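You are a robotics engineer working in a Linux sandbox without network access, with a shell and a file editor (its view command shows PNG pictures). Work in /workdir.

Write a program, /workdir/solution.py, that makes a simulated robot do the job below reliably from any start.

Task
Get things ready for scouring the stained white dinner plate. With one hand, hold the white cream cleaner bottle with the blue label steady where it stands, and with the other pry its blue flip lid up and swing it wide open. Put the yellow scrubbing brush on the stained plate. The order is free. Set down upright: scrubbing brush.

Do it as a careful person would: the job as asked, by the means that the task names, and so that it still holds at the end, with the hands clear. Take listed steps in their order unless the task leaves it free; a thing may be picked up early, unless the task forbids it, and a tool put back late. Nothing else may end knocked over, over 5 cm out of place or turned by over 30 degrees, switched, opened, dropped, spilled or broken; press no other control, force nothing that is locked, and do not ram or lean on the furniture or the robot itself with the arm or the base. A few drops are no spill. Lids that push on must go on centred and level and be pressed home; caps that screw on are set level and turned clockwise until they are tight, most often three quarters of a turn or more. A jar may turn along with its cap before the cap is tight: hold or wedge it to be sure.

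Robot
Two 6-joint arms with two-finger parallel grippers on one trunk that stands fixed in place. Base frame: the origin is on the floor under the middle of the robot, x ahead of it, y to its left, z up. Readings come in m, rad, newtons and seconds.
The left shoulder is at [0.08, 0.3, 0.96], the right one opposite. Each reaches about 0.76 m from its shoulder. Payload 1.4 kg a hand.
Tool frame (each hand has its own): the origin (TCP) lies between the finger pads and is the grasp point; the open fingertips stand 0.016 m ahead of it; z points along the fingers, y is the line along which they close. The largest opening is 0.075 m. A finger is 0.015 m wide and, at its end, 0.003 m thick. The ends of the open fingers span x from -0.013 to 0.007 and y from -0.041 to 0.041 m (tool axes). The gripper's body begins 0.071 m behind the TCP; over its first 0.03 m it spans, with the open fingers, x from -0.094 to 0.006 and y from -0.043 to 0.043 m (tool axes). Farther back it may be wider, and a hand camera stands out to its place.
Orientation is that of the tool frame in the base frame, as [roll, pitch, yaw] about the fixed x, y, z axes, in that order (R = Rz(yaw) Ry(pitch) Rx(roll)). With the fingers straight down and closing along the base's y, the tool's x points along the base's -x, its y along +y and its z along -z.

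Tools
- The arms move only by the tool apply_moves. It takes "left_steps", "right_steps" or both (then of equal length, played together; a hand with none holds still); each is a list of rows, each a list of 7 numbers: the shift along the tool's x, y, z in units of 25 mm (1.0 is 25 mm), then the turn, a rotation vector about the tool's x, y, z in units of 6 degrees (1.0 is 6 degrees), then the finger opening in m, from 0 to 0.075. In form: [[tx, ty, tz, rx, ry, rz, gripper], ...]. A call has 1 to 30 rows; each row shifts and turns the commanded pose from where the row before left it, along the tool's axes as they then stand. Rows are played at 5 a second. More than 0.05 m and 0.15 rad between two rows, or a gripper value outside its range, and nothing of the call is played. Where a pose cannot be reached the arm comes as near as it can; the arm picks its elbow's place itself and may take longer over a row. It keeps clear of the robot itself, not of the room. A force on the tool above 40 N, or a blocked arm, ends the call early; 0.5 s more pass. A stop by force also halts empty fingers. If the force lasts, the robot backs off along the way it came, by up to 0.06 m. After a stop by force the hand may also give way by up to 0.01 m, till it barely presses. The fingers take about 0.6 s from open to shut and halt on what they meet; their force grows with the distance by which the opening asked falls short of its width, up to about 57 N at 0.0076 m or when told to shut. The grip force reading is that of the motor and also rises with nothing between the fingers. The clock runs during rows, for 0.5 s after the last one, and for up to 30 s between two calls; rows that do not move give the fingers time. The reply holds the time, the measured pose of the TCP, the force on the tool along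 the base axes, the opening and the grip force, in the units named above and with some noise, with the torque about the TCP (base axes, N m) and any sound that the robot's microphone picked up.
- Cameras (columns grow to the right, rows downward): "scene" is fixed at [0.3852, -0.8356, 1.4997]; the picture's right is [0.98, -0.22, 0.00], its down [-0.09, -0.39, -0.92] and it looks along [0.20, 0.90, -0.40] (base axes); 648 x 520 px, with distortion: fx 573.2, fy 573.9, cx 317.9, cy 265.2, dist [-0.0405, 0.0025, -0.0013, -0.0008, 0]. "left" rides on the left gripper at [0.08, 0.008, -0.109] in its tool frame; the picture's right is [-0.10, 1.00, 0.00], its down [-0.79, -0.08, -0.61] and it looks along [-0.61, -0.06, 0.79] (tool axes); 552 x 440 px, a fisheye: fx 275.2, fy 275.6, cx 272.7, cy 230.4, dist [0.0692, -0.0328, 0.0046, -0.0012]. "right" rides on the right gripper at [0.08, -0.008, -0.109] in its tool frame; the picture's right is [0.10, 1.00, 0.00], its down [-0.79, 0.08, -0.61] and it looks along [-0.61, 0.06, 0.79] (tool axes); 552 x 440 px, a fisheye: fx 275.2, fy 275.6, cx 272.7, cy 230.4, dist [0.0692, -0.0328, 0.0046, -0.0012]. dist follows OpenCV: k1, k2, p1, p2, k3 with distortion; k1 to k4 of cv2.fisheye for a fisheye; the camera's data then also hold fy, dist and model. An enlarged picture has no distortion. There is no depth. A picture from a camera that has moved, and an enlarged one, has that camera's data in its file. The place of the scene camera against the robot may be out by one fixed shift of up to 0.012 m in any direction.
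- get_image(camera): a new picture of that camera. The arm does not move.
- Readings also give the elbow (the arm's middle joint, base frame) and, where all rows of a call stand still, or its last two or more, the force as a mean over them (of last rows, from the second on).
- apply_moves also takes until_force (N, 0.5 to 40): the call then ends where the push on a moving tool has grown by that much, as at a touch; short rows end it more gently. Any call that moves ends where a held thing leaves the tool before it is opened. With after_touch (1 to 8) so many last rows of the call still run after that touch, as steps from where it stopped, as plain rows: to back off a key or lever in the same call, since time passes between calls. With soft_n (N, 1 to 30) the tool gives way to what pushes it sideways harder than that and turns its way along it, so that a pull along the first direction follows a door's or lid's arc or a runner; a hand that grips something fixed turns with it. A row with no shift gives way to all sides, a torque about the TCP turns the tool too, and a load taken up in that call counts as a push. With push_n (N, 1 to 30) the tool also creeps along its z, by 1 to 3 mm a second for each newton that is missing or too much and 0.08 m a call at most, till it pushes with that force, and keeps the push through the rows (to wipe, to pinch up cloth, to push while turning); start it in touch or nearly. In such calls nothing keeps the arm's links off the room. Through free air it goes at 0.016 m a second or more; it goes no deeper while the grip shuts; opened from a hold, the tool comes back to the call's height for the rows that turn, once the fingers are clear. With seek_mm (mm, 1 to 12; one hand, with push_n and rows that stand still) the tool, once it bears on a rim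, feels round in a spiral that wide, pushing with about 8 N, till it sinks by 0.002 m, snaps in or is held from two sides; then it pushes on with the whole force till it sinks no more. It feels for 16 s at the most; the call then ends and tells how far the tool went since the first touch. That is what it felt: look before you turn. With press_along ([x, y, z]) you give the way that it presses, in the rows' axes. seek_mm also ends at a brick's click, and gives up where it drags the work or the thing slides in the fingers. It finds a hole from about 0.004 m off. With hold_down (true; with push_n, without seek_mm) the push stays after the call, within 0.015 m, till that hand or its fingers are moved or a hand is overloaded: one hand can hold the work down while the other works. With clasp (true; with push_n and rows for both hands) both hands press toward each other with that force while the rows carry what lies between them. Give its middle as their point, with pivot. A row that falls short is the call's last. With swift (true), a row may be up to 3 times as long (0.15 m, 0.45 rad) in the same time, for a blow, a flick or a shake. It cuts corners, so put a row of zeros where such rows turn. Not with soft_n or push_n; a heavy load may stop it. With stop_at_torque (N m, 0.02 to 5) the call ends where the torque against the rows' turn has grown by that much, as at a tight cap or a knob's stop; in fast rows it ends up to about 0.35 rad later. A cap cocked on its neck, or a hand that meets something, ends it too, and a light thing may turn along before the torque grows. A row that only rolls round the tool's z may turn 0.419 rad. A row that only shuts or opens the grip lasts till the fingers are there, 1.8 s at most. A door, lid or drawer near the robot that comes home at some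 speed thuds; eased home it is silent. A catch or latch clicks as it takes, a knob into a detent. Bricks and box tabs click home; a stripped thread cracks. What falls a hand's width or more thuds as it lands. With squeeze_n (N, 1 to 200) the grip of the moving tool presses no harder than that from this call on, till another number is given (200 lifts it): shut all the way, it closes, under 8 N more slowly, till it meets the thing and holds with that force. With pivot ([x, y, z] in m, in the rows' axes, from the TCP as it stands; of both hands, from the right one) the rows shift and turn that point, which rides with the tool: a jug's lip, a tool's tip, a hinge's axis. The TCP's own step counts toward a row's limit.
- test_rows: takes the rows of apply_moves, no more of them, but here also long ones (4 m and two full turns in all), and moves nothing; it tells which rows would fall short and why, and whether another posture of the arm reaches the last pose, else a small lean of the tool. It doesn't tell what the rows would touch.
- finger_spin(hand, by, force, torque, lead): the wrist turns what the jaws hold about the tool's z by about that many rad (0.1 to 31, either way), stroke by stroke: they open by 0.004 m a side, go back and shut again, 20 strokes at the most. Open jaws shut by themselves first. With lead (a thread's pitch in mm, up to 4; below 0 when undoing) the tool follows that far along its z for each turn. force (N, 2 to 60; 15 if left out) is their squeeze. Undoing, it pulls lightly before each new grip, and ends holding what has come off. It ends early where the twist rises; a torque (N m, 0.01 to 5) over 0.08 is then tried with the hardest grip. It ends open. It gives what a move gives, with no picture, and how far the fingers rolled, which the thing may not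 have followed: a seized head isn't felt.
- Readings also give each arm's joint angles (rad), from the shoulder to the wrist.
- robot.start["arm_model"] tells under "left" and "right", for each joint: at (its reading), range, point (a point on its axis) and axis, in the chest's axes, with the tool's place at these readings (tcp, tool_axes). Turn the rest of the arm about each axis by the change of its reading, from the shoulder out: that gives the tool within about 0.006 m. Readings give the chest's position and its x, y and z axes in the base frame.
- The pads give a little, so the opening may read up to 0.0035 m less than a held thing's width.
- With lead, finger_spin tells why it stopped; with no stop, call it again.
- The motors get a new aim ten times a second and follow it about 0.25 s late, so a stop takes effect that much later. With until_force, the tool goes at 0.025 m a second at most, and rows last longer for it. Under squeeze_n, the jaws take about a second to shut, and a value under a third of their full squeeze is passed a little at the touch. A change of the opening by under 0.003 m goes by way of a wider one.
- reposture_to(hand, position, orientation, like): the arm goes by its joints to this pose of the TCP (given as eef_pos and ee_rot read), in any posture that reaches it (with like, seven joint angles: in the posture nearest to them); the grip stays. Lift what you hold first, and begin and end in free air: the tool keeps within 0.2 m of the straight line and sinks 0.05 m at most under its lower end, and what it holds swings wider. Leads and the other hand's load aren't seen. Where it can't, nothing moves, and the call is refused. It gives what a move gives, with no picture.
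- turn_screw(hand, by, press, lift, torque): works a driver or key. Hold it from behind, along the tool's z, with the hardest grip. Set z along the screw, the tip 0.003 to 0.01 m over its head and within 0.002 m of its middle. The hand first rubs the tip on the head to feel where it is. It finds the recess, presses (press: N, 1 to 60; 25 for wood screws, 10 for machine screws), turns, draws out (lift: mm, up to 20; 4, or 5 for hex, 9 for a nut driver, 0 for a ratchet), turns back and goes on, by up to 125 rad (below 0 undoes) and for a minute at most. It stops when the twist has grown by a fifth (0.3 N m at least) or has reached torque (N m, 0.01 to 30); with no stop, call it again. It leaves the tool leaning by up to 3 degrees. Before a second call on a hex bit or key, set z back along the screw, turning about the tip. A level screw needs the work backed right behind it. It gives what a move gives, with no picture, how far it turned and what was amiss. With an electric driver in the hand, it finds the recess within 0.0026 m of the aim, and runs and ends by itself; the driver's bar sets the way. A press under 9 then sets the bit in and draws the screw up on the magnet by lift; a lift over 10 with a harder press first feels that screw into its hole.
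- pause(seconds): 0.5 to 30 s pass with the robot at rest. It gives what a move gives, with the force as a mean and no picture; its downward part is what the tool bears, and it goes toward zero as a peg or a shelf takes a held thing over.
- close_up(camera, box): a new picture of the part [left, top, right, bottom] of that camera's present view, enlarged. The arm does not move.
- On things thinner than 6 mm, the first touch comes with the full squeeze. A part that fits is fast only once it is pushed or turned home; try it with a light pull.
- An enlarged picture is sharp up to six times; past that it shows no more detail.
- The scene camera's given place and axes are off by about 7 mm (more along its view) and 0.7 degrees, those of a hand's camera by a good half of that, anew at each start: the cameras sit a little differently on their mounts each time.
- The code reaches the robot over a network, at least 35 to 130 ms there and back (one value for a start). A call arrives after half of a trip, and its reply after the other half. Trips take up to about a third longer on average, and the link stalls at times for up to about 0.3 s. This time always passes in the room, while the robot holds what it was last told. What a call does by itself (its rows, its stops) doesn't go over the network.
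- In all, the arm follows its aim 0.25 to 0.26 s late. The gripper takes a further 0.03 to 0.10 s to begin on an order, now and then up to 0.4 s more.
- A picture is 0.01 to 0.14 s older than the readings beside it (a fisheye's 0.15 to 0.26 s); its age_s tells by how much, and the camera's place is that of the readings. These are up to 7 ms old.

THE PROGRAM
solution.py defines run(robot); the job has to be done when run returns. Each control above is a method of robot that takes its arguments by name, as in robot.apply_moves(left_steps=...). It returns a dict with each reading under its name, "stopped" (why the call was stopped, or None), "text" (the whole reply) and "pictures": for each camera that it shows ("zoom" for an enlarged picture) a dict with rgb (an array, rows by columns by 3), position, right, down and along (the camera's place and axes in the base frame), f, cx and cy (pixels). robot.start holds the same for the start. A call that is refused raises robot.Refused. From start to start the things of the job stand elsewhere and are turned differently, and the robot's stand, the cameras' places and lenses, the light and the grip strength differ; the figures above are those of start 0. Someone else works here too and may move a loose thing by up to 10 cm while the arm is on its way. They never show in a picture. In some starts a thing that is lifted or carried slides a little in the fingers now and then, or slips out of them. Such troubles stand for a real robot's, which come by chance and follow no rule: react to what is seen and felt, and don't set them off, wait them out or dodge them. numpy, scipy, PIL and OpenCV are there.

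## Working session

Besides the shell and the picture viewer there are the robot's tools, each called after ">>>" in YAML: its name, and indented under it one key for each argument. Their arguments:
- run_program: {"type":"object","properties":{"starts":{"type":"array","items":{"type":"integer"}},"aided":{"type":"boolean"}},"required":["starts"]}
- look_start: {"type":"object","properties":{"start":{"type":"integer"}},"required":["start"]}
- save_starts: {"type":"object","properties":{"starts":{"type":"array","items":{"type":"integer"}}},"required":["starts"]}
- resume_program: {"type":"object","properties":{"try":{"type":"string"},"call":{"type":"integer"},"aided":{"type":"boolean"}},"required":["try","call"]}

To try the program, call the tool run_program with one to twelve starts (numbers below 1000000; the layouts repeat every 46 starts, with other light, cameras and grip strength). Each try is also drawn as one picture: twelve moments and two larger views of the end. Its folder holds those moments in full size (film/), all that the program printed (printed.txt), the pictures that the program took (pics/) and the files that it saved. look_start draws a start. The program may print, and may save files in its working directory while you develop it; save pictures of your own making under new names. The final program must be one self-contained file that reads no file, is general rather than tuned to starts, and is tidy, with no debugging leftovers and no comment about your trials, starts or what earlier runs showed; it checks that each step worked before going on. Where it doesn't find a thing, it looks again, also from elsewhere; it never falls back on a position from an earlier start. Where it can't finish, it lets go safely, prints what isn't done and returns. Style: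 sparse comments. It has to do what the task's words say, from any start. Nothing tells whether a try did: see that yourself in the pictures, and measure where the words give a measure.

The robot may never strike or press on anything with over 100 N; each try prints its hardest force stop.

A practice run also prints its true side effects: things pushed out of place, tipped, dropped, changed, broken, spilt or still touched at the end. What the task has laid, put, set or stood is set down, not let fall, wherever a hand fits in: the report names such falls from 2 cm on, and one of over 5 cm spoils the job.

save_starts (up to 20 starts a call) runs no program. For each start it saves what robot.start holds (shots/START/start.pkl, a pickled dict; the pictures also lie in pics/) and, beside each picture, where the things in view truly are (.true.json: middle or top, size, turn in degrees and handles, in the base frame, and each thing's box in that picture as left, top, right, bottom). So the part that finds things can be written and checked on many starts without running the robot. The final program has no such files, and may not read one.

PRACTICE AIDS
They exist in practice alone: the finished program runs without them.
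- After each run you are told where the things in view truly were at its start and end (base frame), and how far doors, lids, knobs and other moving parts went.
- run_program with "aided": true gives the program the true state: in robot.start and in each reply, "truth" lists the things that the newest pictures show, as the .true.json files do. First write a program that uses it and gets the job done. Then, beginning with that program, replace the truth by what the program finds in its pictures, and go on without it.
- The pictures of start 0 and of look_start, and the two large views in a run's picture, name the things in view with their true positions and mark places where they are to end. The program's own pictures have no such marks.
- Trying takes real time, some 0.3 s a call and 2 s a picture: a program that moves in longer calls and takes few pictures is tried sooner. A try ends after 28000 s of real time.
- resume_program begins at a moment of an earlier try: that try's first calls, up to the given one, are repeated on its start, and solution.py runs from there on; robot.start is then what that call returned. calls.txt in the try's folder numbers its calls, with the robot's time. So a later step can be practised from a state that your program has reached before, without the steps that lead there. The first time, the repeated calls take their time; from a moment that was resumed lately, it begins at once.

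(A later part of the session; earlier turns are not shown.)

>>> run_program:
  starts: [1282,1280,1315,1295,1275,1267,1306,1307,1299,1327,1325,1288]
  aided: true

```text
start 1282: the program ran to its end; ended at 363 s after 240 calls; force stops 0; side effects: none; picture: runs/077_start1282/film.png
truly, at the start (base frame, m): cream cleaner middle [0.533, 0.294, 1.003], turned -53.0 degrees; cream cleaner flip lid middle [0.533, 0.294, 1.11], turned to -0.0 degrees (shut 0.0, open 150.0); scrubbing brush middle [0.532, 0.098, 0.942], turned -137.0 degrees; dinner plate middle [0.718, -0.17, 0.912], turned -179.0 degrees; dishwasher power button middle [0.395, 0.18, 0.771], slid to -0.0 (shut 0.0, open 0.002); dishwasher start button middle [0.395, -0.16, 0.771], slid to -0.0 (shut 0.0, open 0.002); dishwasher program dial middle [0.386, 0.12, 0.777], turned to 0.0 degrees (shut 0.0, open 240.0); middle cupboard drawer middle [0.606, -0.486, 0.771], slid to 0.0 (shut 0.0, open 0.473)
truly, at the end (base frame, m): cream cleaner middle [0.532, 0.29, 1.003], turned -54.0 degrees; cream cleaner flip lid middle [0.563, 0.313, 1.115], turned to 144.1 degrees (shut 0.0, open 150.0); scrubbing brush middle [0.714, -0.176, 0.948], turned -171.0 degrees; dinner plate middle [0.718, -0.17, 0.912], turned -179.0 degrees; dishwasher start button middle [0.395, -0.16, 0.771], slid to -0.0 (shut 0.0, open 0.002); dishwasher program dial middle [0.386, 0.12, 0.777], turned to 0.0 degrees (shut 0.0, open 240.0)
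truly, parts that move: cream cleaner flip lid turns from 0 (shut) to 150 (open) degrees: -0 at the start, -0 to 144.1 on the way, 144.1 at the end; dishwasher power button slides from 0 (shut) to 2 (open) mm: -0 at the start, -0 to -0 on the way, -0 at the end; dishwasher start button slides from 0 (shut) to 2 (open) mm: -0 at the start, -0 to -0 on the way, -0 at the end; dishwasher program dial turns from 0 (shut) to 240 (open) degrees: 0 at the start, 0 to 0 on the way, 0 at the end; middle cupboard drawer slides from 0 (shut) to 473 (open) mm: 0 at the start, 0 to 0 on the way, 0 at the end
the left hand does not see the lid

start 1280: the program ran to its end; ended at 286 s after 181 calls; force stops 0; side effects: none; picture: runs/077_start1280/film.png
truly, at the start (base frame, m): cream cleaner middle [0.627, 0.216, 1.003], turned 0.0 degrees; cream cleaner flip lid middle [0.627, 0.216, 1.11], turned to -0.0 degrees (shut 0.0, open 150.0); scrubbing brush middle [0.476, 0.078, 0.942], turned -124.0 degrees; dinner plate middle [0.752, 0.024, 0.912], turned 169.0 degrees; dishwasher power button middle [0.445, 0.28, 0.771], slid to -0.0 (shut 0.0, open 0.002); dishwasher program dial middle [0.436, 0.22, 0.777], turned to 0.0 degrees (shut 0.0, open 240.0); dishwasher start button middle [0.445, -0.06, 0.771], slid to -0.0 (shut 0.0, open 0.002); middle cupboard drawer middle [0.656, -0.386, 0.771], slid to 0.0 (shut 0.0, open 0.473)
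truly, at the end (base frame, m): cream cleaner middle [0.626, 0.216, 1.003], turned 5.0 degrees; cream cleaner flip lid middle [0.623, 0.255, 1.114], turned to 149.2 degrees (shut 0.0, open 150.0); scrubbing brush middle [0.75, 0.034, 0.948], turned -180.0 degrees; dinner plate middle [0.752, 0.024, 0.912], turned 169.0 degrees; dishwasher program dial middle [0.436, 0.22, 0.777], turned to 0.0 degrees (shut 0.0, open 240.0)
truly, parts that move: cream cleaner flip lid turns from 0 (shut) to 150 (open) degrees: -0 at the start, -0 to 149.2 on the way, 149.2 at the end; dishwasher power button slides from 0 (shut) to 2 (open) mm: -0 at the start, -0 to -0 on the way, -0 at the end; dishwasher program dial turns from 0 (shut) to 240 (open) degrees: 0 at the start, 0 to 0 on the way, 0 at the end; dishwasher start button slides from 0 (shut) to 2 (open) mm: -0 at the start, -0 to -0 on the way, -0 at the end; middle cupboard drawer slides from 0 (shut) to 473 (open) mm: 0 at the start, 0 to 0 on the way, 0 at the end; pull nozzle slides from 0 (shut) to 4 (open) mm: -0 at the start, -0 to -0 on the way, -0 at the end

start 1315: the program ran to its end; ended at 691 s after 458 calls; force stops 0; side effects: none; picture: runs/077_start1315/film.png
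truly, at the start (base frame, m): cream cleaner middle [0.632, 0.268, 1.003], turned -62.0 degrees; cream cleaner flip lid middle [0.632, 0.268, 1.11], turned to -0.0 degrees (shut 0.0, open 150.0); scrubbing brush middle [0.573, -0.041, 0.942], turned -93.0 degrees; dinner plate middle [0.803, -0.082, 0.912], turned 86.0 degrees; dishwasher power button middle [0.445, 0.23, 0.771], slid to -0.0 (shut 0.0, open 0.002); dishwasher program dial middle [0.436, 0.17, 0.777], turned to 0.0 degrees (shut 0.0, open 240.0); dishwasher start button middle [0.445, -0.11, 0.771], slid to -0.0 (shut 0.0, open 0.002); middle cupboard drawer middle [0.656, -0.436, 0.771], slid to 0.0 (shut 0.0, open 0.473)
truly, at the end (base frame, m): cream cleaner middle [0.626, 0.262, 1.003], turned -63.0 degrees; cream cleaner flip lid middle [0.626, 0.262, 1.11], turned to -0.0 degrees (shut 0.0, open 150.0); scrubbing brush middle [0.77, -0.092, 0.956], turned 176.0 degrees; dinner plate middle [0.803, -0.082, 0.912], turned 86.0 degrees; dishwasher power button middle [0.445, 0.23, 0.771], slid to -0.0 (shut 0.0, open 0.002); dishwasher program dial middle [0.436, 0.17, 0.777], turned to 0.0 degrees (shut 0.0, open 240.0)
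truly, parts that move: cream cleaner flip lid turns from 0 (shut) to 150 (open) degrees: -0 at the start, -0 to -0 on the way, -0 at the end; dishwasher power button slides from 0 (shut) to 2 (open) mm: -0 at the start, -0 to -0 on the way, -0 at the end; dishwasher program dial turns from 0 (shut) to 240 (open) degrees: 0 at the start, 0 to 0 on the way, 0 at the end; dishwasher start button slides from 0 (shut) to 2 (open) mm: -0 at the start, -0 to -0 on the way, -0 at the end; middle cupboard drawer slides from 0 (shut) to 473 (open) mm: 0 at the start, 0 to 0 on the way, 0 at the end; pull nozzle slides from 0 (shut) to 4 (open) mm: -0 at the start, -0 to -0 on the way, -0 at the end
the brush has been moved
something is in the right hand's way
something is in the right hand's way
something is in the right hand's way
something is in the right hand's way
something is in the right hand's way
something is in the right hand's way
the bottle is too far for the right hand
Not done: the bottle's lid is not wide open.

start 1295: the program ran to its end; ended at 484 s after 312 calls; force stops 0; side effects: none; picture: runs/077_start1295/film.png
truly, at the start (base frame, m): cream cleaner middle [0.62, 0.137, 1.003], turned -43.0 degrees; cream cleaner flip lid middle [0.62, 0.137, 1.11], turned to -0.0 degrees (shut 0.0, open 150.0); scrubbing brush middle [0.565, -0.057, 0.942], turned -62.0 degrees; dinner plate middle [0.805, -0.113, 0.912], turned -2.0 degrees; dishwasher power button middle [0.445, 0.23, 0.771], slid to -0.0 (shut 0.0, open 0.002); dishwasher program dial middle [0.436, 0.17, 0.777], turned to 0.0 degrees (shut 0.0, open 240.0); dishwasher start button middle [0.445, -0.11, 0.771], slid to -0.0 (shut 0.0, open 0.002); middle cupboard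 drawer middle [0.656, -0.436, 0.771], slid to 0.0 (shut 0.0, open 0.473)
truly, at the end (base frame, m): cream cleaner middle [0.619, 0.136, 1.003], turned -45.0 degrees; cream cleaner flip lid middle [0.646, 0.165, 1.114], turned to 149.6 degrees (shut 0.0, open 150.0); scrubbing brush middle [0.803, -0.115, 0.948], turned 3.0 degrees; dinner plate middle [0.805, -0.113, 0.912], turned -2.0 degrees; dishwasher program dial middle [0.436, 0.17, 0.777], turned to 0.0 degrees (shut 0.0, open 240.0)
truly, parts that move: cream cleaner flip lid turns from 0 (shut) to 150 (open) degrees: -0 at the start, -0 to 149.6 on the way, 149.6 at the end; dishwasher power button slides from 0 (shut) to 2 (open) mm: -0 at the start, -0 to -0 on the way, -0 at the end; dishwasher program dial turns from 0 (shut) to 240 (open) degrees: 0 at the start, 0 to 0 on the way, 0 at the end; dishwasher start button slides from 0 (shut) to 2 (open) mm: -0 at the start, -0 to -0 on the way, -0 at the end; middle cupboard drawer slides from 0 (shut) to 473 (open) mm: 0 at the start, 0 to 0 on the way, 0 at the end
the brush has been moved

start 1275: the program ran to its end; ended at 327 s after 221 calls; force stops 0; side effects: none; picture: runs/077_start1275/film.png
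truly, at the start (base frame, m): cream cleaner middle [0.526, 0.284, 1.003], turned -25.0 degrees; cream cleaner flip lid middle [0.526, 0.284, 1.11], turned to -0.0 degrees (shut 0.0, open 150.0); scrubbing brush middle [0.506, -0.146, 0.942], turned 130.0 degrees; dinner plate middle [0.752, -0.087, 0.912], turned 87.0 degrees; dishwasher power button middle [0.395, 0.28, 0.771], slid to -0.0 (shut 0.0, open 0.002); dishwasher program dial middle [0.386, 0.22, 0.777], turned to 0.0 degrees (shut 0.0, open 240.0); dishwasher start button middle [0.395, -0.06, 0.771], slid to -0.0 (shut 0.0, open 0.002); middle cupboard drawer middle [0.606, -0.386, 0.771], slid to 0.0 (shut 0.0, open 0.473); teaspoon middle [0.65, -0.55, 0.907], turned -90.0 degrees
truly, at the end (base frame, m): cream cleaner middle [0.526, 0.284, 1.003], turned -27.0 degrees; cream cleaner flip lid middle [0.544, 0.319, 1.114], turned to 150.0 degrees (shut 0.0, open 150.0); scrubbing brush middle [0.749, -0.091, 0.948], turned -179.0 degrees; dinner plate middle [0.752, -0.087, 0.912], turned 87.0 degrees; dishwasher program dial middle [0.386, 0.22, 0.777], turned to 0.0 degrees (shut 0.0, open 240.0)
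truly, parts that move: cream cleaner flip lid turns from 0 (shut) to 150 (open) degrees: -0 at the start, -0 to 150 on the way, 150 at the end; dishwasher power button slides from 0 (shut) to 2 (open) mm: -0 at the start, -0 to -0 on the way, -0 at the end; dishwasher program dial turns from 0 (shut) to 240 (open) degrees: 0 at the start, 0 to 0 on the way, 0 at the end; dishwasher start button slides from 0 (shut) to 2 (open) mm: -0 at the start, -0 to -0 on the way, -0 at the end; middle cupboard drawer slides from 0 (shut) to 473 (open) mm: 0 at the start, 0 to 0 on the way, 0 at the end; pull nozzle slides from 0 (shut) to 4 (open) mm: -0 at the start, -0 to -0 on the way, -0 at the end

start 1267: the program ran to its end; ended at 392 s after 255 calls; force stops 0; side effects: none; picture: runs/077_start1267/film.png
truly, at the start (base frame, m): cream cleaner middle [0.621, 0.212, 1.003], turned 84.0 degrees; cream cleaner flip lid middle [0.621, 0.212, 1.11], turned to -0.0 degrees (shut 0.0, open 150.0); scrubbing brush middle [0.623, -0.103, 0.942], turned 89.0 degrees; dinner plate middle [0.82, -0.159, 0.912], turned -90.0 degrees; dishwasher start button middle [0.445, -0.26, 0.771], slid to -0.0 (shut 0.0, open 0.002); dishwasher power button middle [0.445, 0.08, 0.771], slid to -0.0 (shut 0.0, open 0.002); dishwasher program dial middle [0.436, 0.02, 0.777], turned to 0.0 degrees (shut 0.0, open 240.0)
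truly, at the end (base frame, m): cream cleaner middle [0.619, 0.21, 1.003], turned 81.0 degrees; cream cleaner flip lid middle [0.58, 0.217, 1.114], turned to 150.0 degrees (shut 0.0, open 150.0); scrubbing brush middle [0.818, -0.159, 0.948], turned 24.0 degrees; dinner plate middle [0.82, -0.159, 0.912], turned -90.0 degrees; dishwasher start button middle [0.445, -0.26, 0.771], slid to -0.0 (shut 0.0, open 0.002)
truly, parts that move: cream cleaner flip lid turns from 0 (shut) to 150 (open) degrees: -0 at the start, -0 to 150 on the way, 150 at the end; dishwasher start button slides from 0 (shut) to 2 (open) mm: -0 at the start, -0 to -0 on the way, -0 at the end; dishwasher power button slides from 0 (shut) to 2 (open) mm: -0 at the start, -0 to -0 on the way, -0 at the end; dishwasher program dial turns from 0 (shut) to 240 (open) degrees: 0 at the start, 0 to 0 on the way, 0 at the end; middle cupboard drawer slides from 0 (shut) to 473 (open) mm: 0 at the start, 0 to 0 on the way, 0 at the end; pull nozzle slides from 0 (shut) to 4 (open) mm: -0 at the start, -0 to -0 on the way, -0 at the end
the brush has been moved

start 1306: the program ran to its end; ended at 298 s after 220 calls; force stops 0; side effects: none; picture: runs/077_start1306/film.png
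truly, at the start (base frame, m): cream cleaner middle [0.393, 0.281, 1.003], turned 98.0 degrees; cream cleaner flip lid middle [0.393, 0.281, 1.11], turned to -0.0 degrees (shut 0.0, open 150.0); scrubbing brush middle [0.433, 0.156, 0.942], turned -180.0 degrees; dinner plate middle [0.751, -0.033, 0.912], turned 179.0 degrees; dishwasher start button middle [0.395, -0.06, 0.771], slid to -0.0 (shut 0.0, open 0.002); middle cupboard drawer middle [0.606, -0.386, 0.771], slid to 0.0 (shut 0.0, open 0.473); dishwasher power button middle [0.395, 0.28, 0.771], slid to -0.0 (shut 0.0, open 0.002); dishwasher program dial middle [0.386, 0.22, 0.777], turned to 0.0 degrees (shut 0.0, open 240.0); teaspoon middle [0.65, -0.55, 0.907], turned -90.0 degrees
truly, at the end (base frame, m): cream cleaner middle [0.392, 0.281, 1.003], turned 99.0 degrees; cream cleaner flip lid middle [0.353, 0.275, 1.114], turned to 150.0 degrees (shut 0.0, open 150.0); scrubbing brush middle [0.735, -0.028, 0.948], turned -159.0 degrees; dinner plate middle [0.742, -0.036, 0.912], turned 179.0 degrees; dishwasher program dial middle [0.386, 0.22, 0.777], turned to 0.0 degrees (shut 0.0, open 240.0); dishwasher power button middle [0.395, 0.28, 0.771], slid to -0.0 (shut 0.0, open 0.002)
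truly, parts that move: cream cleaner flip lid turns from 0 (shut) to 150 (open) degrees: -0 at the start, -0 to 150 on the way, 150 at the end; dishwasher start button slides from 0 (shut) to 2 (open) mm: -0 at the start, -0 to -0 on the way, -0 at the end; middle cupboard drawer slides from 0 (shut) to 473 (open) mm: 0 at the start, 0 to 0 on the way, 0 at the end; dishwasher power button slides from 0 (shut) to 2 (open) mm: -0 at the start, -0 to -0 on the way, -0 at the end; dishwasher program dial turns from 0 (shut) to 240 (open) degrees: 0 at the start, 0 to 0 on the way, 0 at the end

start 1307: the program ran to its end; ended at 326 s after 222 calls; force stops 0; side effects: none; picture: runs/077_start1307/film.png
truly, at the start (base frame, m): cream cleaner middle [0.407, 0.122, 1.003], turned 13.0 degrees; cream cleaner flip lid middle [0.407, 0.122, 1.11], turned to -0.0 degrees (shut 0.0, open 150.0); scrubbing brush middle [0.527, -0.021, 0.942], turned -173.0 degrees; dinner plate middle [0.77, -0.162, 0.912], turned -90.0 degrees; dishwasher power button middle [0.395, 0.18, 0.771], slid to -0.0 (shut 0.0, open 0.002); dishwasher start button middle [0.395, -0.16, 0.771], slid to -0.0 (shut 0.0, open 0.002); dishwasher program dial middle [0.386, 0.12, 0.777], turned to 0.0 degrees (shut 0.0, open 240.0); middle cupboard drawer middle [0.606, -0.486, 0.771], slid to 0.0 (shut 0.0, open 0.473)
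truly, at the end (base frame, m): cream cleaner middle [0.409, 0.124, 1.003], turned 12.0 degrees; cream cleaner flip lid middle [0.4, 0.163, 1.114], turned to 150.0 degrees (shut 0.0, open 150.0); scrubbing brush middle [0.768, -0.161, 0.948], turned -170.0 degrees; dinner plate middle [0.769, -0.162, 0.912], turned -90.0 degrees; dishwasher start button middle [0.395, -0.16, 0.771], slid to -0.0 (shut 0.0, open 0.002); dishwasher program dial middle [0.386, 0.12, 0.777], turned to 0.0 degrees (shut 0.0, open 240.0)
truly, parts that move: cream cleaner flip lid turns from 0 (shut) to 150 (open) degrees: -0 at the start, -0 to 150 on the way, 150 at the end; dishwasher power button slides from 0 (shut) to 2 (open) mm: -0 at the start, -0 to -0 on the way, -0 at the end; dishwasher start button slides from 0 (shut) to 2 (open) mm: -0 at the start, -0 to -0 on the way, -0 at the end; dishwasher program dial turns from 0 (shut) to 240 (open) degrees: 0 at the start, 0 to 0 on the way, 0 at the end; middle cupboard drawer slides from 0 (shut) to 473 (open) mm: 0 at the start, 0 to 0 on the way, 0 at the end

start 1299: the program ran to its end; ended at 301 s after 201 calls; force stops 0; side effects: none; picture: runs/077_start1299/film.png
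truly, at the start (base frame, m): cream cleaner middle [0.43, 0.216, 1.003], turned 111.0 degrees; cream cleaner flip lid middle [0.43, 0.216, 1.11], turned to -0.0 degrees (shut 0.0, open 150.0); scrubbing brush middle [0.47, 0.047, 0.942], turned -178.0 degrees; dinner plate middle [0.74, -0.008, 0.912], turned -6.0 degrees; dishwasher power button middle [0.395, 0.23, 0.771], slid to -0.0 (shut 0.0, open 0.002); dishwasher start button middle [0.395, -0.11, 0.771], slid to -0.0 (shut 0.0, open 0.002); dishwasher program dial middle [0.386, 0.17, 0.777], turned to 0.0 degrees (shut 0.0, open 240.0); middle cupboard drawer middle [0.606, -0.436, 0.771], slid to 0.0 (shut 0.0, open 0.473)
truly, at the end (base frame, m): cream cleaner middle [0.429, 0.214, 1.003], turned 111.0 degrees; cream cleaner flip lid middle [0.393, 0.2, 1.114], turned to 149.3 degrees (shut 0.0, open 150.0); scrubbing brush middle [0.744, -0.007, 0.948], turned -158.0 degrees; dinner plate middle [0.74, -0.008, 0.912], turned -6.0 degrees; dishwasher program dial middle [0.386, 0.17, 0.777], turned to 0.0 degrees (shut 0.0, open 240.0); dishwasher start button middle [0.395, -0.11, 0.771], slid to -0.0 (shut 0.0, open 0.002)
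truly, parts that move: cream cleaner flip lid turns from 0 (shut) to 150 (open) degrees: -0 at the start, -0 to 149.3 on the way, 149.3 at the end; dishwasher power button slides from 0 (shut) to 2 (open) mm: -0 at the start, -0 to -0 on the way, -0 at the end; dishwasher start button slides from 0 (shut) to 2 (open) mm: -0 at the start, -0 to -0 on the way, -0 at the end; dishwasher program dial turns from 0 (shut) to 240 (open) degrees: 0 at the start, 0 to 0 on the way, 0 at the end; middle cupboard drawer slides from 0 (shut) to 473 (open) mm: 0 at the start, 0 to 0 on the way, 0 at the end

start 1327: the program ran to its end; ended at 289 s after 196 calls; force stops 0; side effects: none; picture: runs/077_start1327/film.png
truly, at the start (base frame, m): cream cleaner middle [0.433, 0.152, 1.003], turned 60.0 degrees; cream cleaner flip lid middle [0.433, 0.152, 1.11], turned to -0.0 degrees (shut 0.0, open 150.0); scrubbing brush middle [0.548, -0.142, 0.942], turned -105.0 degrees; dinner plate middle [0.77, -0.187, 0.912], turned -90.0 degrees; dishwasher power button middle [0.395, 0.28, 0.771], slid to -0.0 (shut 0.0, open 0.002); dishwasher program dial middle [0.386, 0.22, 0.777], turned to 0.0 degrees (shut 0.0, open 240.0); dishwasher start button middle [0.395, -0.06, 0.771], slid to -0.0 (shut 0.0, open 0.002); middle cupboard drawer middle [0.606, -0.386, 0.771], slid to 0.0 (shut 0.0, open 0.473); teaspoon middle [0.65, -0.55, 0.907], turned -90.0 degrees
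truly, at the end (base frame, m): cream cleaner middle [0.436, 0.153, 1.003], turned 61.0 degrees; cream cleaner flip lid middle [0.401, 0.172, 1.114], turned to 150.0 degrees (shut 0.0, open 150.0); scrubbing brush middle [0.766, -0.182, 0.948], turned -168.0 degrees; dinner plate middle [0.77, -0.187, 0.912], turned -90.0 degrees; dishwasher program dial middle [0.386, 0.22, 0.777], turned to 0.0 degrees (shut 0.0, open 240.0)
truly, parts that move: cream cleaner flip lid turns from 0 (shut) to 150 (open) degrees: -0 at the start, -0 to 150 on the way, 150 at the end; dishwasher power button slides from 0 (shut) to 2 (open) mm: -0 at the start, -0 to -0 on the way, -0 at the end; dishwasher program dial turns from 0 (shut) to 240 (open) degrees: 0 at the start, 0 to 0 on the way, 0 at the end; dishwasher start button slides from 0 (shut) to 2 (open) mm: -0 at the start, -0 to -0 on the way, -0 at the end; middle cupboard drawer slides from 0 (shut) to 473 (open) mm: 0 at the start, 0 to 0 on the way, 0 at the end

start 1325: the program ran to its end; ended at 475 s after 327 calls; force stops 0; side effects: none; picture: runs/077_start1325/film.png
truly, at the start (base frame, m): cream cleaner middle [0.491, -0.065, 1.003], turned 23.0 degrees; cream cleaner flip lid middle [0.491, -0.065, 1.11], turned to -0.0 degrees (shut 0.0, open 150.0); scrubbing brush middle [0.586, -0.299, 0.942], turned 88.0 degrees; dinner plate middle [0.786, -0.266, 0.912], turned -177.0 degrees; dishwasher power button middle [0.445, 0.23, 0.771], slid to -0.0 (shut 0.0, open 0.002); dishwasher program dial middle [0.436, 0.17, 0.777], turned to 0.0 degrees (shut 0.0, open 240.0); dishwasher start button middle [0.445, -0.11, 0.771], slid to -0.0 (shut 0.0, open 0.002); middle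 cupboard drawer middle [0.656, -0.436, 0.771], slid to 0.0 (shut 0.0, open 0.473)
truly, at the end (base frame, m): cream cleaner middle [0.492, -0.061, 1.003], turned 23.0 degrees; cream cleaner flip lid middle [0.476, -0.025, 1.114], turned to 150.0 degrees (shut 0.0, open 150.0); scrubbing brush middle [0.785, -0.268, 0.948], turned 2.0 degrees; dinner plate middle [0.786, -0.266, 0.912], turned -177.0 degrees; dishwasher program dial middle [0.436, 0.17, 0.777], turned to 0.0 degrees (shut 0.0, open 240.0)
truly, parts that move: cream cleaner flip lid turns from 0 (shut) to 150 (open) degrees: -0 at the start, -0 to 150 on the way, 150 at the end; dishwasher power button slides from 0 (shut) to 2 (open) mm: -0 at the start, -0 to -0 on the way, -0 at the end; dishwasher program dial turns from 0 (shut) to 240 (open) degrees: 0 at the start, 0 to 0 on the way, 0 at the end; dishwasher start button slides from 0 (shut) to 2 (open) mm: -0 at the start, -0 to -0 on the way, -0 at the end; middle cupboard drawer slides from 0 (shut) to 473 (open) mm: 0 at the start, 0 to 0 on the way, 0 at the end
the right hand was stopped: stopped in row 3 (right hand): the held thing left the tool; the commanded pose is now the measured one
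the right hand was stopped: stopped in row 2 (right hand): the held thing left the tool; the commanded pose is now the measured one
the right hand was stopped: stopped in row 1 (right hand): the held thing left the tool; the commanded pose is now the measured one

start 1288: the program ran to its end; ended at 289 s after 192 calls; force stops 0; side effects: none; picture: runs/077_start1288/film.png
truly, at the start (base frame, m): cream cleaner middle [0.458, 0.198, 1.003], turned -83.0 degrees; cream cleaner flip lid middle [0.458, 0.198, 1.11], turned to -0.0 degrees (shut 0.0, open 150.0); scrubbing brush middle [0.485, -0.124, 0.942], turned 72.0 degrees; dinner plate middle [0.725, -0.1, 0.912], turned 107.0 degrees; dishwasher power button middle [0.395, 0.28, 0.771], slid to -0.0 (shut 0.0, open 0.002); dishwasher program dial middle [0.386, 0.22, 0.777], turned to 0.0 degrees (shut 0.0, open 240.0); dishwasher start button middle [0.395, -0.06, 0.771], slid to -0.0 (shut 0.0, open 0.002); middle cupboard drawer middle [0.606, -0.386, 0.771], slid to 0.0 (shut 0.0, open 0.473); teaspoon middle [0.65, -0.55, 0.907], turned -90.0 degrees
truly, at the end (base frame, m): cream cleaner middle [0.458, 0.199, 1.003], turned -83.0 degrees; cream cleaner flip lid middle [0.497, 0.204, 1.115], turned to 146.3 degrees (shut 0.0, open 150.0); scrubbing brush middle [0.721, -0.1, 0.948], turned 17.0 degrees; dinner plate middle [0.725, -0.1, 0.912], turned 107.0 degrees; dishwasher program dial middle [0.386, 0.22, 0.777], turned to 0.0 degrees (shut 0.0, open 240.0)
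truly, parts that move: cream cleaner flip lid turns from 0 (shut) to 150 (open) degrees: -0 at the start, -0 to 146.3 on the way, 146.3 at the end; dishwasher power button slides from 0 (shut) to 2 (open) mm: -0 at the start, -0 to -0 on the way, -0 at the end; dishwasher program dial turns from 0 (shut) to 240 (open) degrees: 0 at the start, 0 to 0 on the way, 0 at the end; dishwasher start button slides from 0 (shut) to 2 (open) mm: -0 at the start, -0 to -0 on the way, -0 at the end; middle cupboard drawer slides from 0 (shut) to 473 (open) mm: 0 at the start, 0 to 0 on the way, 0 at the end
the brush has been moved
```

```bash
cd /workdir; python dev/sum.py 077 | cut -c1-1000; echo; grep -h "press" runs/077_*/dbg.txt | cut -c1-200
```

```text
1267(25) |brush 5.6 -1 h-12 t16 r-36 w60 * the brush has been moved |brush 4.4 -1 h-8 t18 r-24 w60 J26 |hold 19.8 -1 h-36 t-26 r0 z-34 J48 0/0 J39 21/20 19/20 J40 30/40 37/40 38/40 J40 61/64 57/64 J40 81/88 83/88 J40 103/113 104/113 J40 137/138 139/138 140/138 J40 148/150 S148/150
1275(33) |brush 4.0 -1 h-167 t27 r24 w60 J26 |hold 18.2 -1 h96 t-26 r0 z-34 19Boq0.39 J52 0/0 J39 36/36 37/36 32/36 33/36 J40 59/60 57/60 J37 81/84 J36 106/105 107/105 J36 121/121 123/121 J37 143/140 141/140 138/140 140/140 J39 148/150 S149/150
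1280(38) |brush 6.9 -1 h-170 t13 r36 w60 J25 |hold 22.3 -1 h48 t-26 r0 z-34 J50 0/0 J39 38/37 32/37 30/37 J40 67/75 72/75 73/75 J36 108/111 107/111 J38 135/131 134/131 133/131 J40 150/149 S150/149
1282(40) |brush 1.1 -1 h180 t30 r0 w60 J25 |hold 16.3 -1 h108 t-26 r0 z-34 J39 22Caq0.23 0/0^3.0 * the left hand does not see the lid |hold 16.3 -1 h108 t-26 r0 z-34 J53 0/0 J39 31/31 29/31 J40 62/64 J37 100/96 99/96 J36 136/131 134/131 J38 148/144 S144/144
1288(0) |brush 1.3 -1 h0 t25 r0 w60 * the brush has been moved |brush 1.4 -1 h0 t25 r0 w60 J26 |hold 3.4 -1 h180 t4 r0 z-89 J45 0/0 J39 36/37 34/37 J40 66/68 69/68 J40 97/97 98/97 J40 129/128 J40 143/146 S143/146
1295(7) |brush 7.8 1 h0 t30 r0 w60 * the brush has been moved |brush 7.9 1 h0 t25 r0 w60 J26 |brush 4.4 -1 h8 t18 r24 w60 J26 |hold 19.1 -1 h108 t-26 r0 z-34 J50 0/0 J39 24/25 25/25 12/25 13/24 14/24 13/24 J40 41/44 40/44 23/44 24/44 31/44 J38 64/69 65/69 J37 90/90 91/90 J36 113/110 111/110 J36 127/129 129/129 128/129 129/129 J38 136/136 137/136 J39 149/150 S147/150
1299(11) |brush 4.0 -1 h176 t20 r-12 w60 J26 |centre 0.7 -1 h180 t18 r0 w60 J26 |hold 3.2 -1 h0 t4 r0 z-89 J45 0/0 J39 36/36 34/36 J40 63/66 60/66 61/66 J40 93/94 91/94 J40 118/120 119/120 126/120 123/120 J40 155/149 S149/149
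1306(18) |brush 6.0 -1 h-173 t15 r24 w60 J26 |centre 1.5 -1 h180 t20 r0 w60 J26 |hold 2.7 -1 h0 t4 r0 z-89 J45 0/0 J39 34/34 33/34 J40 69/72^3.0 68/72^3.0 J40 106/111^3.0 J40 146/148^3.0 147/148^3.0 148/148^3.0 J40 151/150^3.0 S150/150
1307(19) |brush 2.3 -1 h180 t25 r0 w60 J25 |centre 0.0 -1 h180 t25 r0 w60 J26 |hold 3.9 -1 h0 t12 r0 z-107 J45 0/0 J39 29/28 27/28 J40 56/62 58/62 60/62 J40 98/98 99/98 J40 138/136 137/136 J40 151/150 S150/150
1315(27) |brush 6.1 -1 h173 t15 r-24 w60 09Brq0.4 19Brq0.43 20Brq0.21 21Brq0.34 22Brq0.34 23Brq0.34 25Brq0.38 33Brq0.38 * the brush has been moved |brush 7.7 -1 h176 t20 r-12 w60 J26 |brush 7.3 -1 h-170 t13 r36 w60 J26 !c143   ['right : row 1 (row 1: the arm is stretched; short by 0.0 m and 0.052 rad)'] |centre 2.7 -1 h-177 t16 r12 w60 * something is in the right hand's way |centre 2.7 -1 h-177 t16 r12 w60 * something is in the right hand's way |hold 30.0 |hold 30.0 |hold 30.0 |hold 21.9 -1 h108 t-26 r0 z-34 |hold 14.9 -1 h120 t-26 r0 z-34 J45 |hold 18.4 -1 h108 t-26 r0 z-34 * something is in the right hand's way |hold 18.5 -1 h108 t-26 r0 z-34 * something is in the right hand's way |hold 18.4 -1 h108 t-26 r0 z-34 * something is in the right hand's way |hold 18.5 -1 h108 t-26 r0 z-34 * something is in the right hand's way |hold 18.5 -1 h108 t-26 r0 z-34 * the bottle is too far for the right hand |hold 13.7 -1 h132 t-26 r0 z-34 J45 J46 * Not done: the bottle's lid is not wide open.
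1325(37) |brush 8.6 -1 h-45 t58 r-24 w60 J25 |brush 2.0 -1 h0 t25 r0 w60 J26 !c90   row 3 (right hand): SLIP;  [] |brush 2.0 -1 h0 t25 r0 w60 J25 !c118   row 2 (right hand): SLIP;  [] |brush 2.0 -1 h0 t25 r0 w60 J25 !c144   row 1 (right hand): SLIP;  [] |brush 2.0 -1 h0 t25 r0 w60 J26 |hold 3.5 -1 h0 t12 r0 z-107 J45 0/0 J39 29/22 23/22 24/22 J39 52/64 54/64 60/64 61/64 J40 108/109 J40 142/145 143/145 J40 150/150 S150/150
1327(39) |brush 3.2 -1 h180 t20 r0 w60 J25 |hold 2.7 -1 h0 t4 r0 z-89 J45 0/0 J39 31/35 33/35 34/35 J40 56/58 53/57 J40 79/83 74/83 75/83 J40 100/103 101/103 102/103 J40 136/134 134/134 J40 149/150 S145/150

  press right 4 [ 1.1  0.1 -3.7] [-0.2 -1.7 -0.3] F [1.5, 1.0, 0.5] [-7.1, -5.9, 4.9] stretch [  5.   6. -41.]
  press right 4 [-2.   0.3 -2.7] [-0.  -1.4 -0.6] F [1.4, 2.8, 0.3] [-8.9, -8.8, 4.8] stretch [  5.   6. -47.]
  press right 4 [ 0.7  0.7 -2.8] [-0.1 -1.5  0. ] F [2.1, 2.1, -0.2] [4.7, 3.6, 3.4] stretch [  7.   3. -44.]
  press right 4 [-0.9  0.7 -4.7] [-0.2 -2.3 -0.4] F [-0.8, -1.4, 1.4] [5.5, 7.1, 3.3] stretch [  9.   7. -50.]
  press right 4 [ 0.6  0.5 -3.3] [-0.2 -2.2 -0.3] F [-0.8, -1.5, -0.1] [-3.0, -3.2, 2.8] stretch [  5.   4. -47.]
  press right 2 [1.1 1.  0.8] [-0.2 -0.8 -0.5] F [0.2, 0.3, -0.7] [0.7, -0.4, 3.7] stretch [  2.   1. -19.]
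  press right 4 [-0.5  1.5 -2.4] [-0.4 -1.9 -1.2] F [-5.2, -2.4, 0.3] [3.1, 1.8, 4.5] stretch [  5.   5. -49.]
  press right 2 [1.5 1.6 1. ] [-0.6 -0.9 -1. ] F [2.5, 2.8, 1.4] [5.7, 2.9, 5.5] stretch [  3.  -0. -24.]
  press right 2 [1.1 1.5 1.2] [-0.6 -1.1 -0.8] F [-1.7, -0.6, 0.2] [6.5, 6.1, 4.4] stretch [  1.   0. -21.]
  press right 2 [ 1.2 -0.8  2.1] [ 0.1 -1.4  0.8] F [-0.9, -1.9, 0.4] [-1.6, -2.0, 5.5] stretch [ -0.  -1. -20.]
  press right 2 [ 1.  -0.6  3.3] [-0.  -2.2  0.2] F [0.6, -0.8, -0.1] [-1.9, -0.3, 5.4] stretch [ -4.  -1. -21.]
  press right 2 [ 1.2 -0.3  1.5] [ 0.  -2.  -0.3] F [-0.4, 0.3, 0.3] [-1.9, -2.1, 4.8] stretch [ -1.  -0. -24.]
```

```bash
cd /workdir && awk '/plan hold/{f=1} f' runs/077_start1315/dbg.txt | grep -v " Plate \| Brush " | cut -c1-190 | sed -n 1,48p
```

```text
plan hold 30.0
plan hold 30.0
plan hold 30.0
plan hold 21.9 -1 h108 t-26 r0 z-34
plan hold 14.9 -1 h120 t-26 r0 z-34
fit96 c229 Bottle q0.60 [621 265 1106|-0.3 -1.0 298.8|-0] true [632 268 1106|0.0 0.0 -62.0|-0] S 0.11
fit97 c231 Bottle q0.45 [624 263 1106|0.2 -0.1 300.8|-0] true [632 268 1106|0.0 0.0 -62.0|-0] S 0.11
fit98 c232 Bottle q0.77 [629 263 1111|1.7 -1.1 299.7|-0] true [632 268 1106|0.0 0.0 -62.0|-0] H 0.05
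  settle left 3 [-1.3  1.3  0.7] [-0.1 -0.3  0.6] stretch [-0. -1. -1.] F [0.2, -0.1, 0.4] 
fit99 c239 Bottle q0.77 [628 266 1111|1.5 -1.3 299.5|-0] true [632 268 1106|0.0 0.0 -62.0|-0] H 0.015
  settle left 1 [ 0.7 -1.8 -0.4] [ 0.1  0.1 -0.4] stretch [ 2. -1. -0.] F [-1.9, -1.9, -0.6] 
fit100 c242 Bottle q0.77 [628 266 1112|1.5 -1.3 299.4|-0] true [632 268 1106|0.0 0.0 -62.0|-0] H 0.015
  settle left 2 [ 0.8 -1.1 -0.7] [ 0.3  0.  -0.2] stretch [ 1. -2. -1.] F [-2.9, -1.7, -0.3] 
  c247 jaws left (0, 40) 0.0452 [-0.6  1.1  0.1] [-0.1  0.   0.2]
  hold left spare 55.8 seen-known [4. 4. 7.] open 0.0452 [ 0.2  0.1 -0.5] [0.1 0.1 0. ]
  slide [ 0.2  4.7 -1.7] [-1.2  0.6  0.7]
fit102 c259 Bottle q0.83 [600 239 1103|-0.3 -0.7 299.5|-0] true [608 246 1106|0.0 0.0 -60.0|-0] S 0.04
plan hold 18.4 -1 h108 t-26 r0 z-34
fit104 c264 Bottle q0.82 [600 239 1103|-0.2 -0.6 299.5|-0] true [608 246 1106|0.0 0.0 -60.0|-0] S 0.11
fit105 c266 Bottle q0.83 [600 239 1103|-0.0 -0.8 300.8|-0] true [608 246 1106|0.0 0.0 -60.0|-0] S 0.11
fit106 c267 Bottle q0.80 [624 245 1098|-2.2 3.4 300.2|-0] true [608 246 1106|0.0 0.0 -60.0|-0] H 0.05
  settle right 3 [-11.7   0.8   5.6] [-0.2  0.2  0. ] stretch [ -5.  -3. -22.] F [-1.9, -1.2, -0.9] TOUCH
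fit107 c274 Bottle q0.81 [624 245 1100|-1.7 2.7 299.3|-0] true [608 246 1106|0.0 0.0 -60.0|-0] H 0.015
  settle right 3 [-14.    0.6   6. ] [ 0.1 -0.1  0.1] stretch [ -6.  -2. -24.] F [1.6, 1.5, 0.0] TOUCH
* something is in the right hand's way
fit109 c288 Bottle q0.83 [600 239 1103|-0.3 -0.6 299.5|-0] true [608 246 1106|0.0 0.0 -60.0|-0] S 0.04
plan hold 18.5 -1 h108 t-26 r0 z-34
fit111 c293 Bottle q0.82 [600 239 1103|-0.2 -0.6 299.5|-0] true [608 246 1106|0.0 0.0 -60.0|-0] S 0.11
fit112 c295 Bottle q0.82 [600 239 1103|-0.1 -0.7 300.3|-0] true [608 246 1106|0.0 0.0 -60.0|-0] S 0.11
fit113 c296 Bottle q0.80 [623 246 1099|-1.9 3.5 300.3|-0] true [608 246 1106|0.0 0.0 -60.0|-0] H 0.05
  settle right 3 [-14.5  -0.9   5.5] [-0.1 -0.3 -0.1] stretch [ -6.  -2. -25.] F [-3.2, -2.2, 1.0] TOUCH
* something is in the right hand's way
fit115 c310 Bottle q0.83 [600 239 1102|-0.3 -0.6 299.4|-0] true [608 246 1106|0.0 0.0 -60.0|-0] S 0.04
plan hold 18.4 -1 h108 t-26 r0 z-34
fit117 c315 Bottle q0.83 [600 239 1103|-0.3 -0.6 299.5|-0] true [608 246 1106|0.0 0.0 -60.0|-0] S 0.11
fit118 c317 Bottle q0.83 [600 239 1103|-0.0 -0.8 300.6|-0] true [608 246 1106|0.0 0.0 -60.0|-0] S 0.11
fit119 c318 Bottle q0.80 [623 246 1098|-2.1 3.3 300.4|-0] true [608 246 1106|0.0 0.0 -60.0|-0] H 0.05
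  settle right 3 [-13.7   0.3   5.8] [-0.3  0.1  0.2] stretch [ -7.  -3. -24.] F [0.9, -0.2, 0.8] TOUCH
* something is in the right hand's way
fit121 c332 Bottle q0.83 [600 239 1103|-0.3 -0.6 299.6|-0] true [608 246 1106|0.0 0.0 -60.0|-0] S 0.04
plan hold 18.5 -1 h108 t-26 r0 z-34
fit123 c337 Bottle q0.83 [600 239 1103|-0.3 -0.6 299.5|-0] true [608 246 1106|0.0 0.0 -60.0|-0] S 0.11
fit124 c339 Bottle q0.83 [600 239 1103|-0.0 -0.8 300.8|-0] true [608 246 1106|0.0 0.0 -60.0|-0] S 0.11
fit125 c340 Bottle q0.80 [624 246 1098|-2.2 3.4 300.0|-0] true [608 246 1106|0.0 0.0 -60.0|-0] H 0.05
  settle right 3 [-13.8   0.2   5.5] [ 0.1 -0.4 -0.1] stretch [ -7.  -3. -24.] F [5.6, 2.4, -0.1] TOUCH
* something is in the right hand's way
fit127 c354 Bottle q0.83 [600 239 1103|-0.2 -0.6 299.7|-0] true [608 246 1106|0.0 0.0 -60.0|-0] S 0.04
plan hold 18.5 -1 h108 t-26 r0 z-34
```

```bash
cd /workdir && grep -n "settle right\|^c[0-9]\|carry\|lower\|jaws right\|^plan\|^\*" runs/077_start1315/dbg.txt | cut -c1-260 | sed -n 1,48p; grep -h "^c[0-9].*reach" runs/0[67]*/dbg.txt | cut -c1-260 | sed 's/^c[0-9]* //' | sort | uniq -c | sort -rn | head -30
```

```text
6:plan brush 6.1 -1 h173 t15 r-24 w60 [776 -93 911|0.0 0.0 206.1|0]
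37:* the brush has been moved
48:plan brush 7.7 -1 h176 t20 r-12 w60 [756 -99 911|0.0 0.0 196.1|0]
52:  settle right 2 [-1.2 -1.2 -0.4] [ 0.1 -0.1 -0.6] stretch [ 0. -0. -0.] F [0.4, 0.8, 0.0] 
54:  settle right 2 [ 0.7 -0.2  0.4] [ 0.2  0.  -0. ] stretch [ 1. -0.  4.] F [-1.2, 0.5, -0.9] 
56:  settle right 1 [-0.9  0.6 -0.7] [-0.2  0.  -0.1] stretch [2. 0. 3.] F [-2.7, 0.2, -0.9] 
57:  c55 jaws right (0, 200) 0.026 [ 0.1 -0.4 -0.2] [ 0.1 -0.  -0. ]
58:  carry [-13, -1, 1, 5, -6, -1, 1, 0, -2]
59:  settle right 3 [6.5 1.5 2.1] [ 0.1  0.6 -0.2] stretch [ 3.  1. 29.] F [-2.0, -0.6, -2.8] TOUCH
62:  settle right 2 [  7.4   0.4 -17.5] [-0.  -0.4  0.1] stretch [ 4.  1. 15.] F [-6.6, -1.4, -3.9] 
63:  lower 6 [-3.7 -1.   2.4] [ 0.2 -1.4  0.2] 0.026
71:plan brush 7.3 -1 h-170 t13 r36 w60 [779 -92 911|0.0 0.0 186.1|0]
75:  settle right 2 [ 1.1 -0.9  0.1] [ 0.3  0.2 -0.1] stretch [ 2.  0. -1.] F [0.5, -0.3, 0.7] 
77:  settle right 1 [-1.2  0.3 -0. ] [-0.2 -0.2  0.1] stretch [ 1.  1. -1.] F [2.8, 0.6, -0.9] 
79:  settle right 1 [ 3.4 -0.9 -5. ] [0.1 0.4 0. ] stretch [ 2.  1. -1.] F [0.8, 1.2, 0.4] 
80:  c113 jaws right (0, 200) 0.0257 [-2.1  1.1  0.5] [-0.6 -0.6 -0.3]
81:  carry [-39, -4, 3, 7, -7, -3, -1, -3, -4]
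82:  settle right 3 [ 2.2 -1.8 -2.9] [0.  0.3 0.2] stretch [ 3.  0. 23.] F [-1.6, -1.0, -1.5] 
85:  settle right 3 [  8.4  -7.1 -17.7] [ 0.5  0.1 -0.1] stretch [ 3.  2. 27.] F [-2.8, -0.7, -2.9] TOUCH
86:  lower 6 [-1.4  1.3  0.8] [-0.4 -0.3  0.1] 0.0257
87:c143 apply_moves None ['right hand out of reach, approached as far as the arm can: row 1 (row 1: the arm is stretched; short by 0.0 m and 0.052 rad)']
95:plan centre 2.7 -1 h-177 t16 r12 w60 [799 -87 911|0.0 0.0 186.1|0]
99:  settle right 3 [-7.   1.5 -2.7] [-0.   0.2 -0. ] stretch [ -5.  -3. -17.] F [1.9, 0.3, -0.6] TOUCH
101:  settle right 3 [-15.4   3.2  -7.1] [ 0.3  0.1 -0. ] stretch [ -4.  -2. -26.] F [-6.3, -3.6, -2.2] TOUCH
103:* something is in the right hand's way
111:plan centre 2.7 -1 h-177 t16 r12 w60 [799 -87 911|0.0 0.0 186.1|0]
115:  settle right 3 [-11.7   2.8  -5. ] [ 0.1  0.1 -0.2] stretch [ -5.  -3. -22.] F [3.8, 1.7, 0.9] TOUCH
117:  settle right 3 [-14.2   3.2  -6.2] [-0.3 -0.2 -0.1] stretch [ -4.  -2. -25.] F [-6.2, -2.0, -0.9] TOUCH
119:* something is in the right hand's way
127:plan hold 30.0
128:plan hold 30.0
129:plan hold 30.0
130:plan hold 21.9 -1 h108 t-26 r0 z-34
131:plan hold 14.9 -1 h120 t-26 r0 z-34
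146:plan hold 18.4 -1 h108 t-26 r0 z-34
150:  settle right 3 [-11.7   0.8   5.6] [-0.2  0.2  0. ] stretch [ -5.  -3. -22.] F [-1.9, -1.2, -0.9] TOUCH
152:  settle right 3 [-14.    0.6   6. ] [ 0.1 -0.1  0.1] stretch [ -6.  -2. -24.] F [1.6, 1.5, 0.0] TOUCH
153:* something is in the right hand's way
157:plan hold 18.5 -1 h108 t-26 r0 z-34
161:  settle right 3 [-14.5  -0.9   5.5] [-0.1 -0.3 -0.1] stretch [ -6.  -2. -25.] F [-3.2, -2.2, 1.0] TOUCH
162:* something is in the right hand's way
166:plan hold 18.4 -1 h108 t-26 r0 z-34
170:  settle right 3 [-13.7   0.3   5.8] [-0.3  0.1  0.2] stretch [ -7.  -3. -24.] F [0.9, -0.2, 0.8] TOUCH
171:* something is in the right hand's way
175:plan hold 18.5 -1 h108 t-26 r0 z-34
179:  settle right 3 [-13.8   0.2   5.5] [ 0.1 -0.4 -0.1] stretch [ -7.  -3. -24.] F [5.6, 2.4, -0.1] TOUCH
180:* something is in the right hand's way
184:plan hold 18.5 -1 h108 t-26 r0 z-34
      3 apply_moves None ['right hand out of reach, approached as far as the arm can: row 1 (row 1: the arm is stretched; short by 0.0 m and 0.052 rad)']
      2 apply_moves None ['right hand out of reach, approached as far as the arm can: row 1 (row 1: the arm is stretched; short by 0.0 m and 0.07 rad)']
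      2 apply_moves None ['left hand out of reach, approached as far as the arm can: row 6 (row 6: joint 4 at its end (1 is at the shoulder); short by 0.001 m and 0.087 rad)']
      2 apply_moves None ["left hand out of reach, approached as far as the arm can: row 1 (row 1: the arm can't take that pose from this posture; short by 0.0 m and 0.052 rad)"]
      1 apply_moves None ['right hand out of reach, approached as far as the arm can: row 8 (row 8: joint 4 at its end (1 is at the shoulder); short by 0.008 m and 0.0 rad)']
      1 apply_moves None ['right hand out of reach, approached as far as the arm can: row 6 (row 6: joint 4 at its end (1 is at the shoulder); short by 0.001 m and 0.087 rad)']
      1 apply_moves None ['right hand out of reach, approached as far as the arm can: row 6 (row 6: joint 4 at its end (1 is at the shoulder); short by 0.001 m and 0.07 rad)']
```

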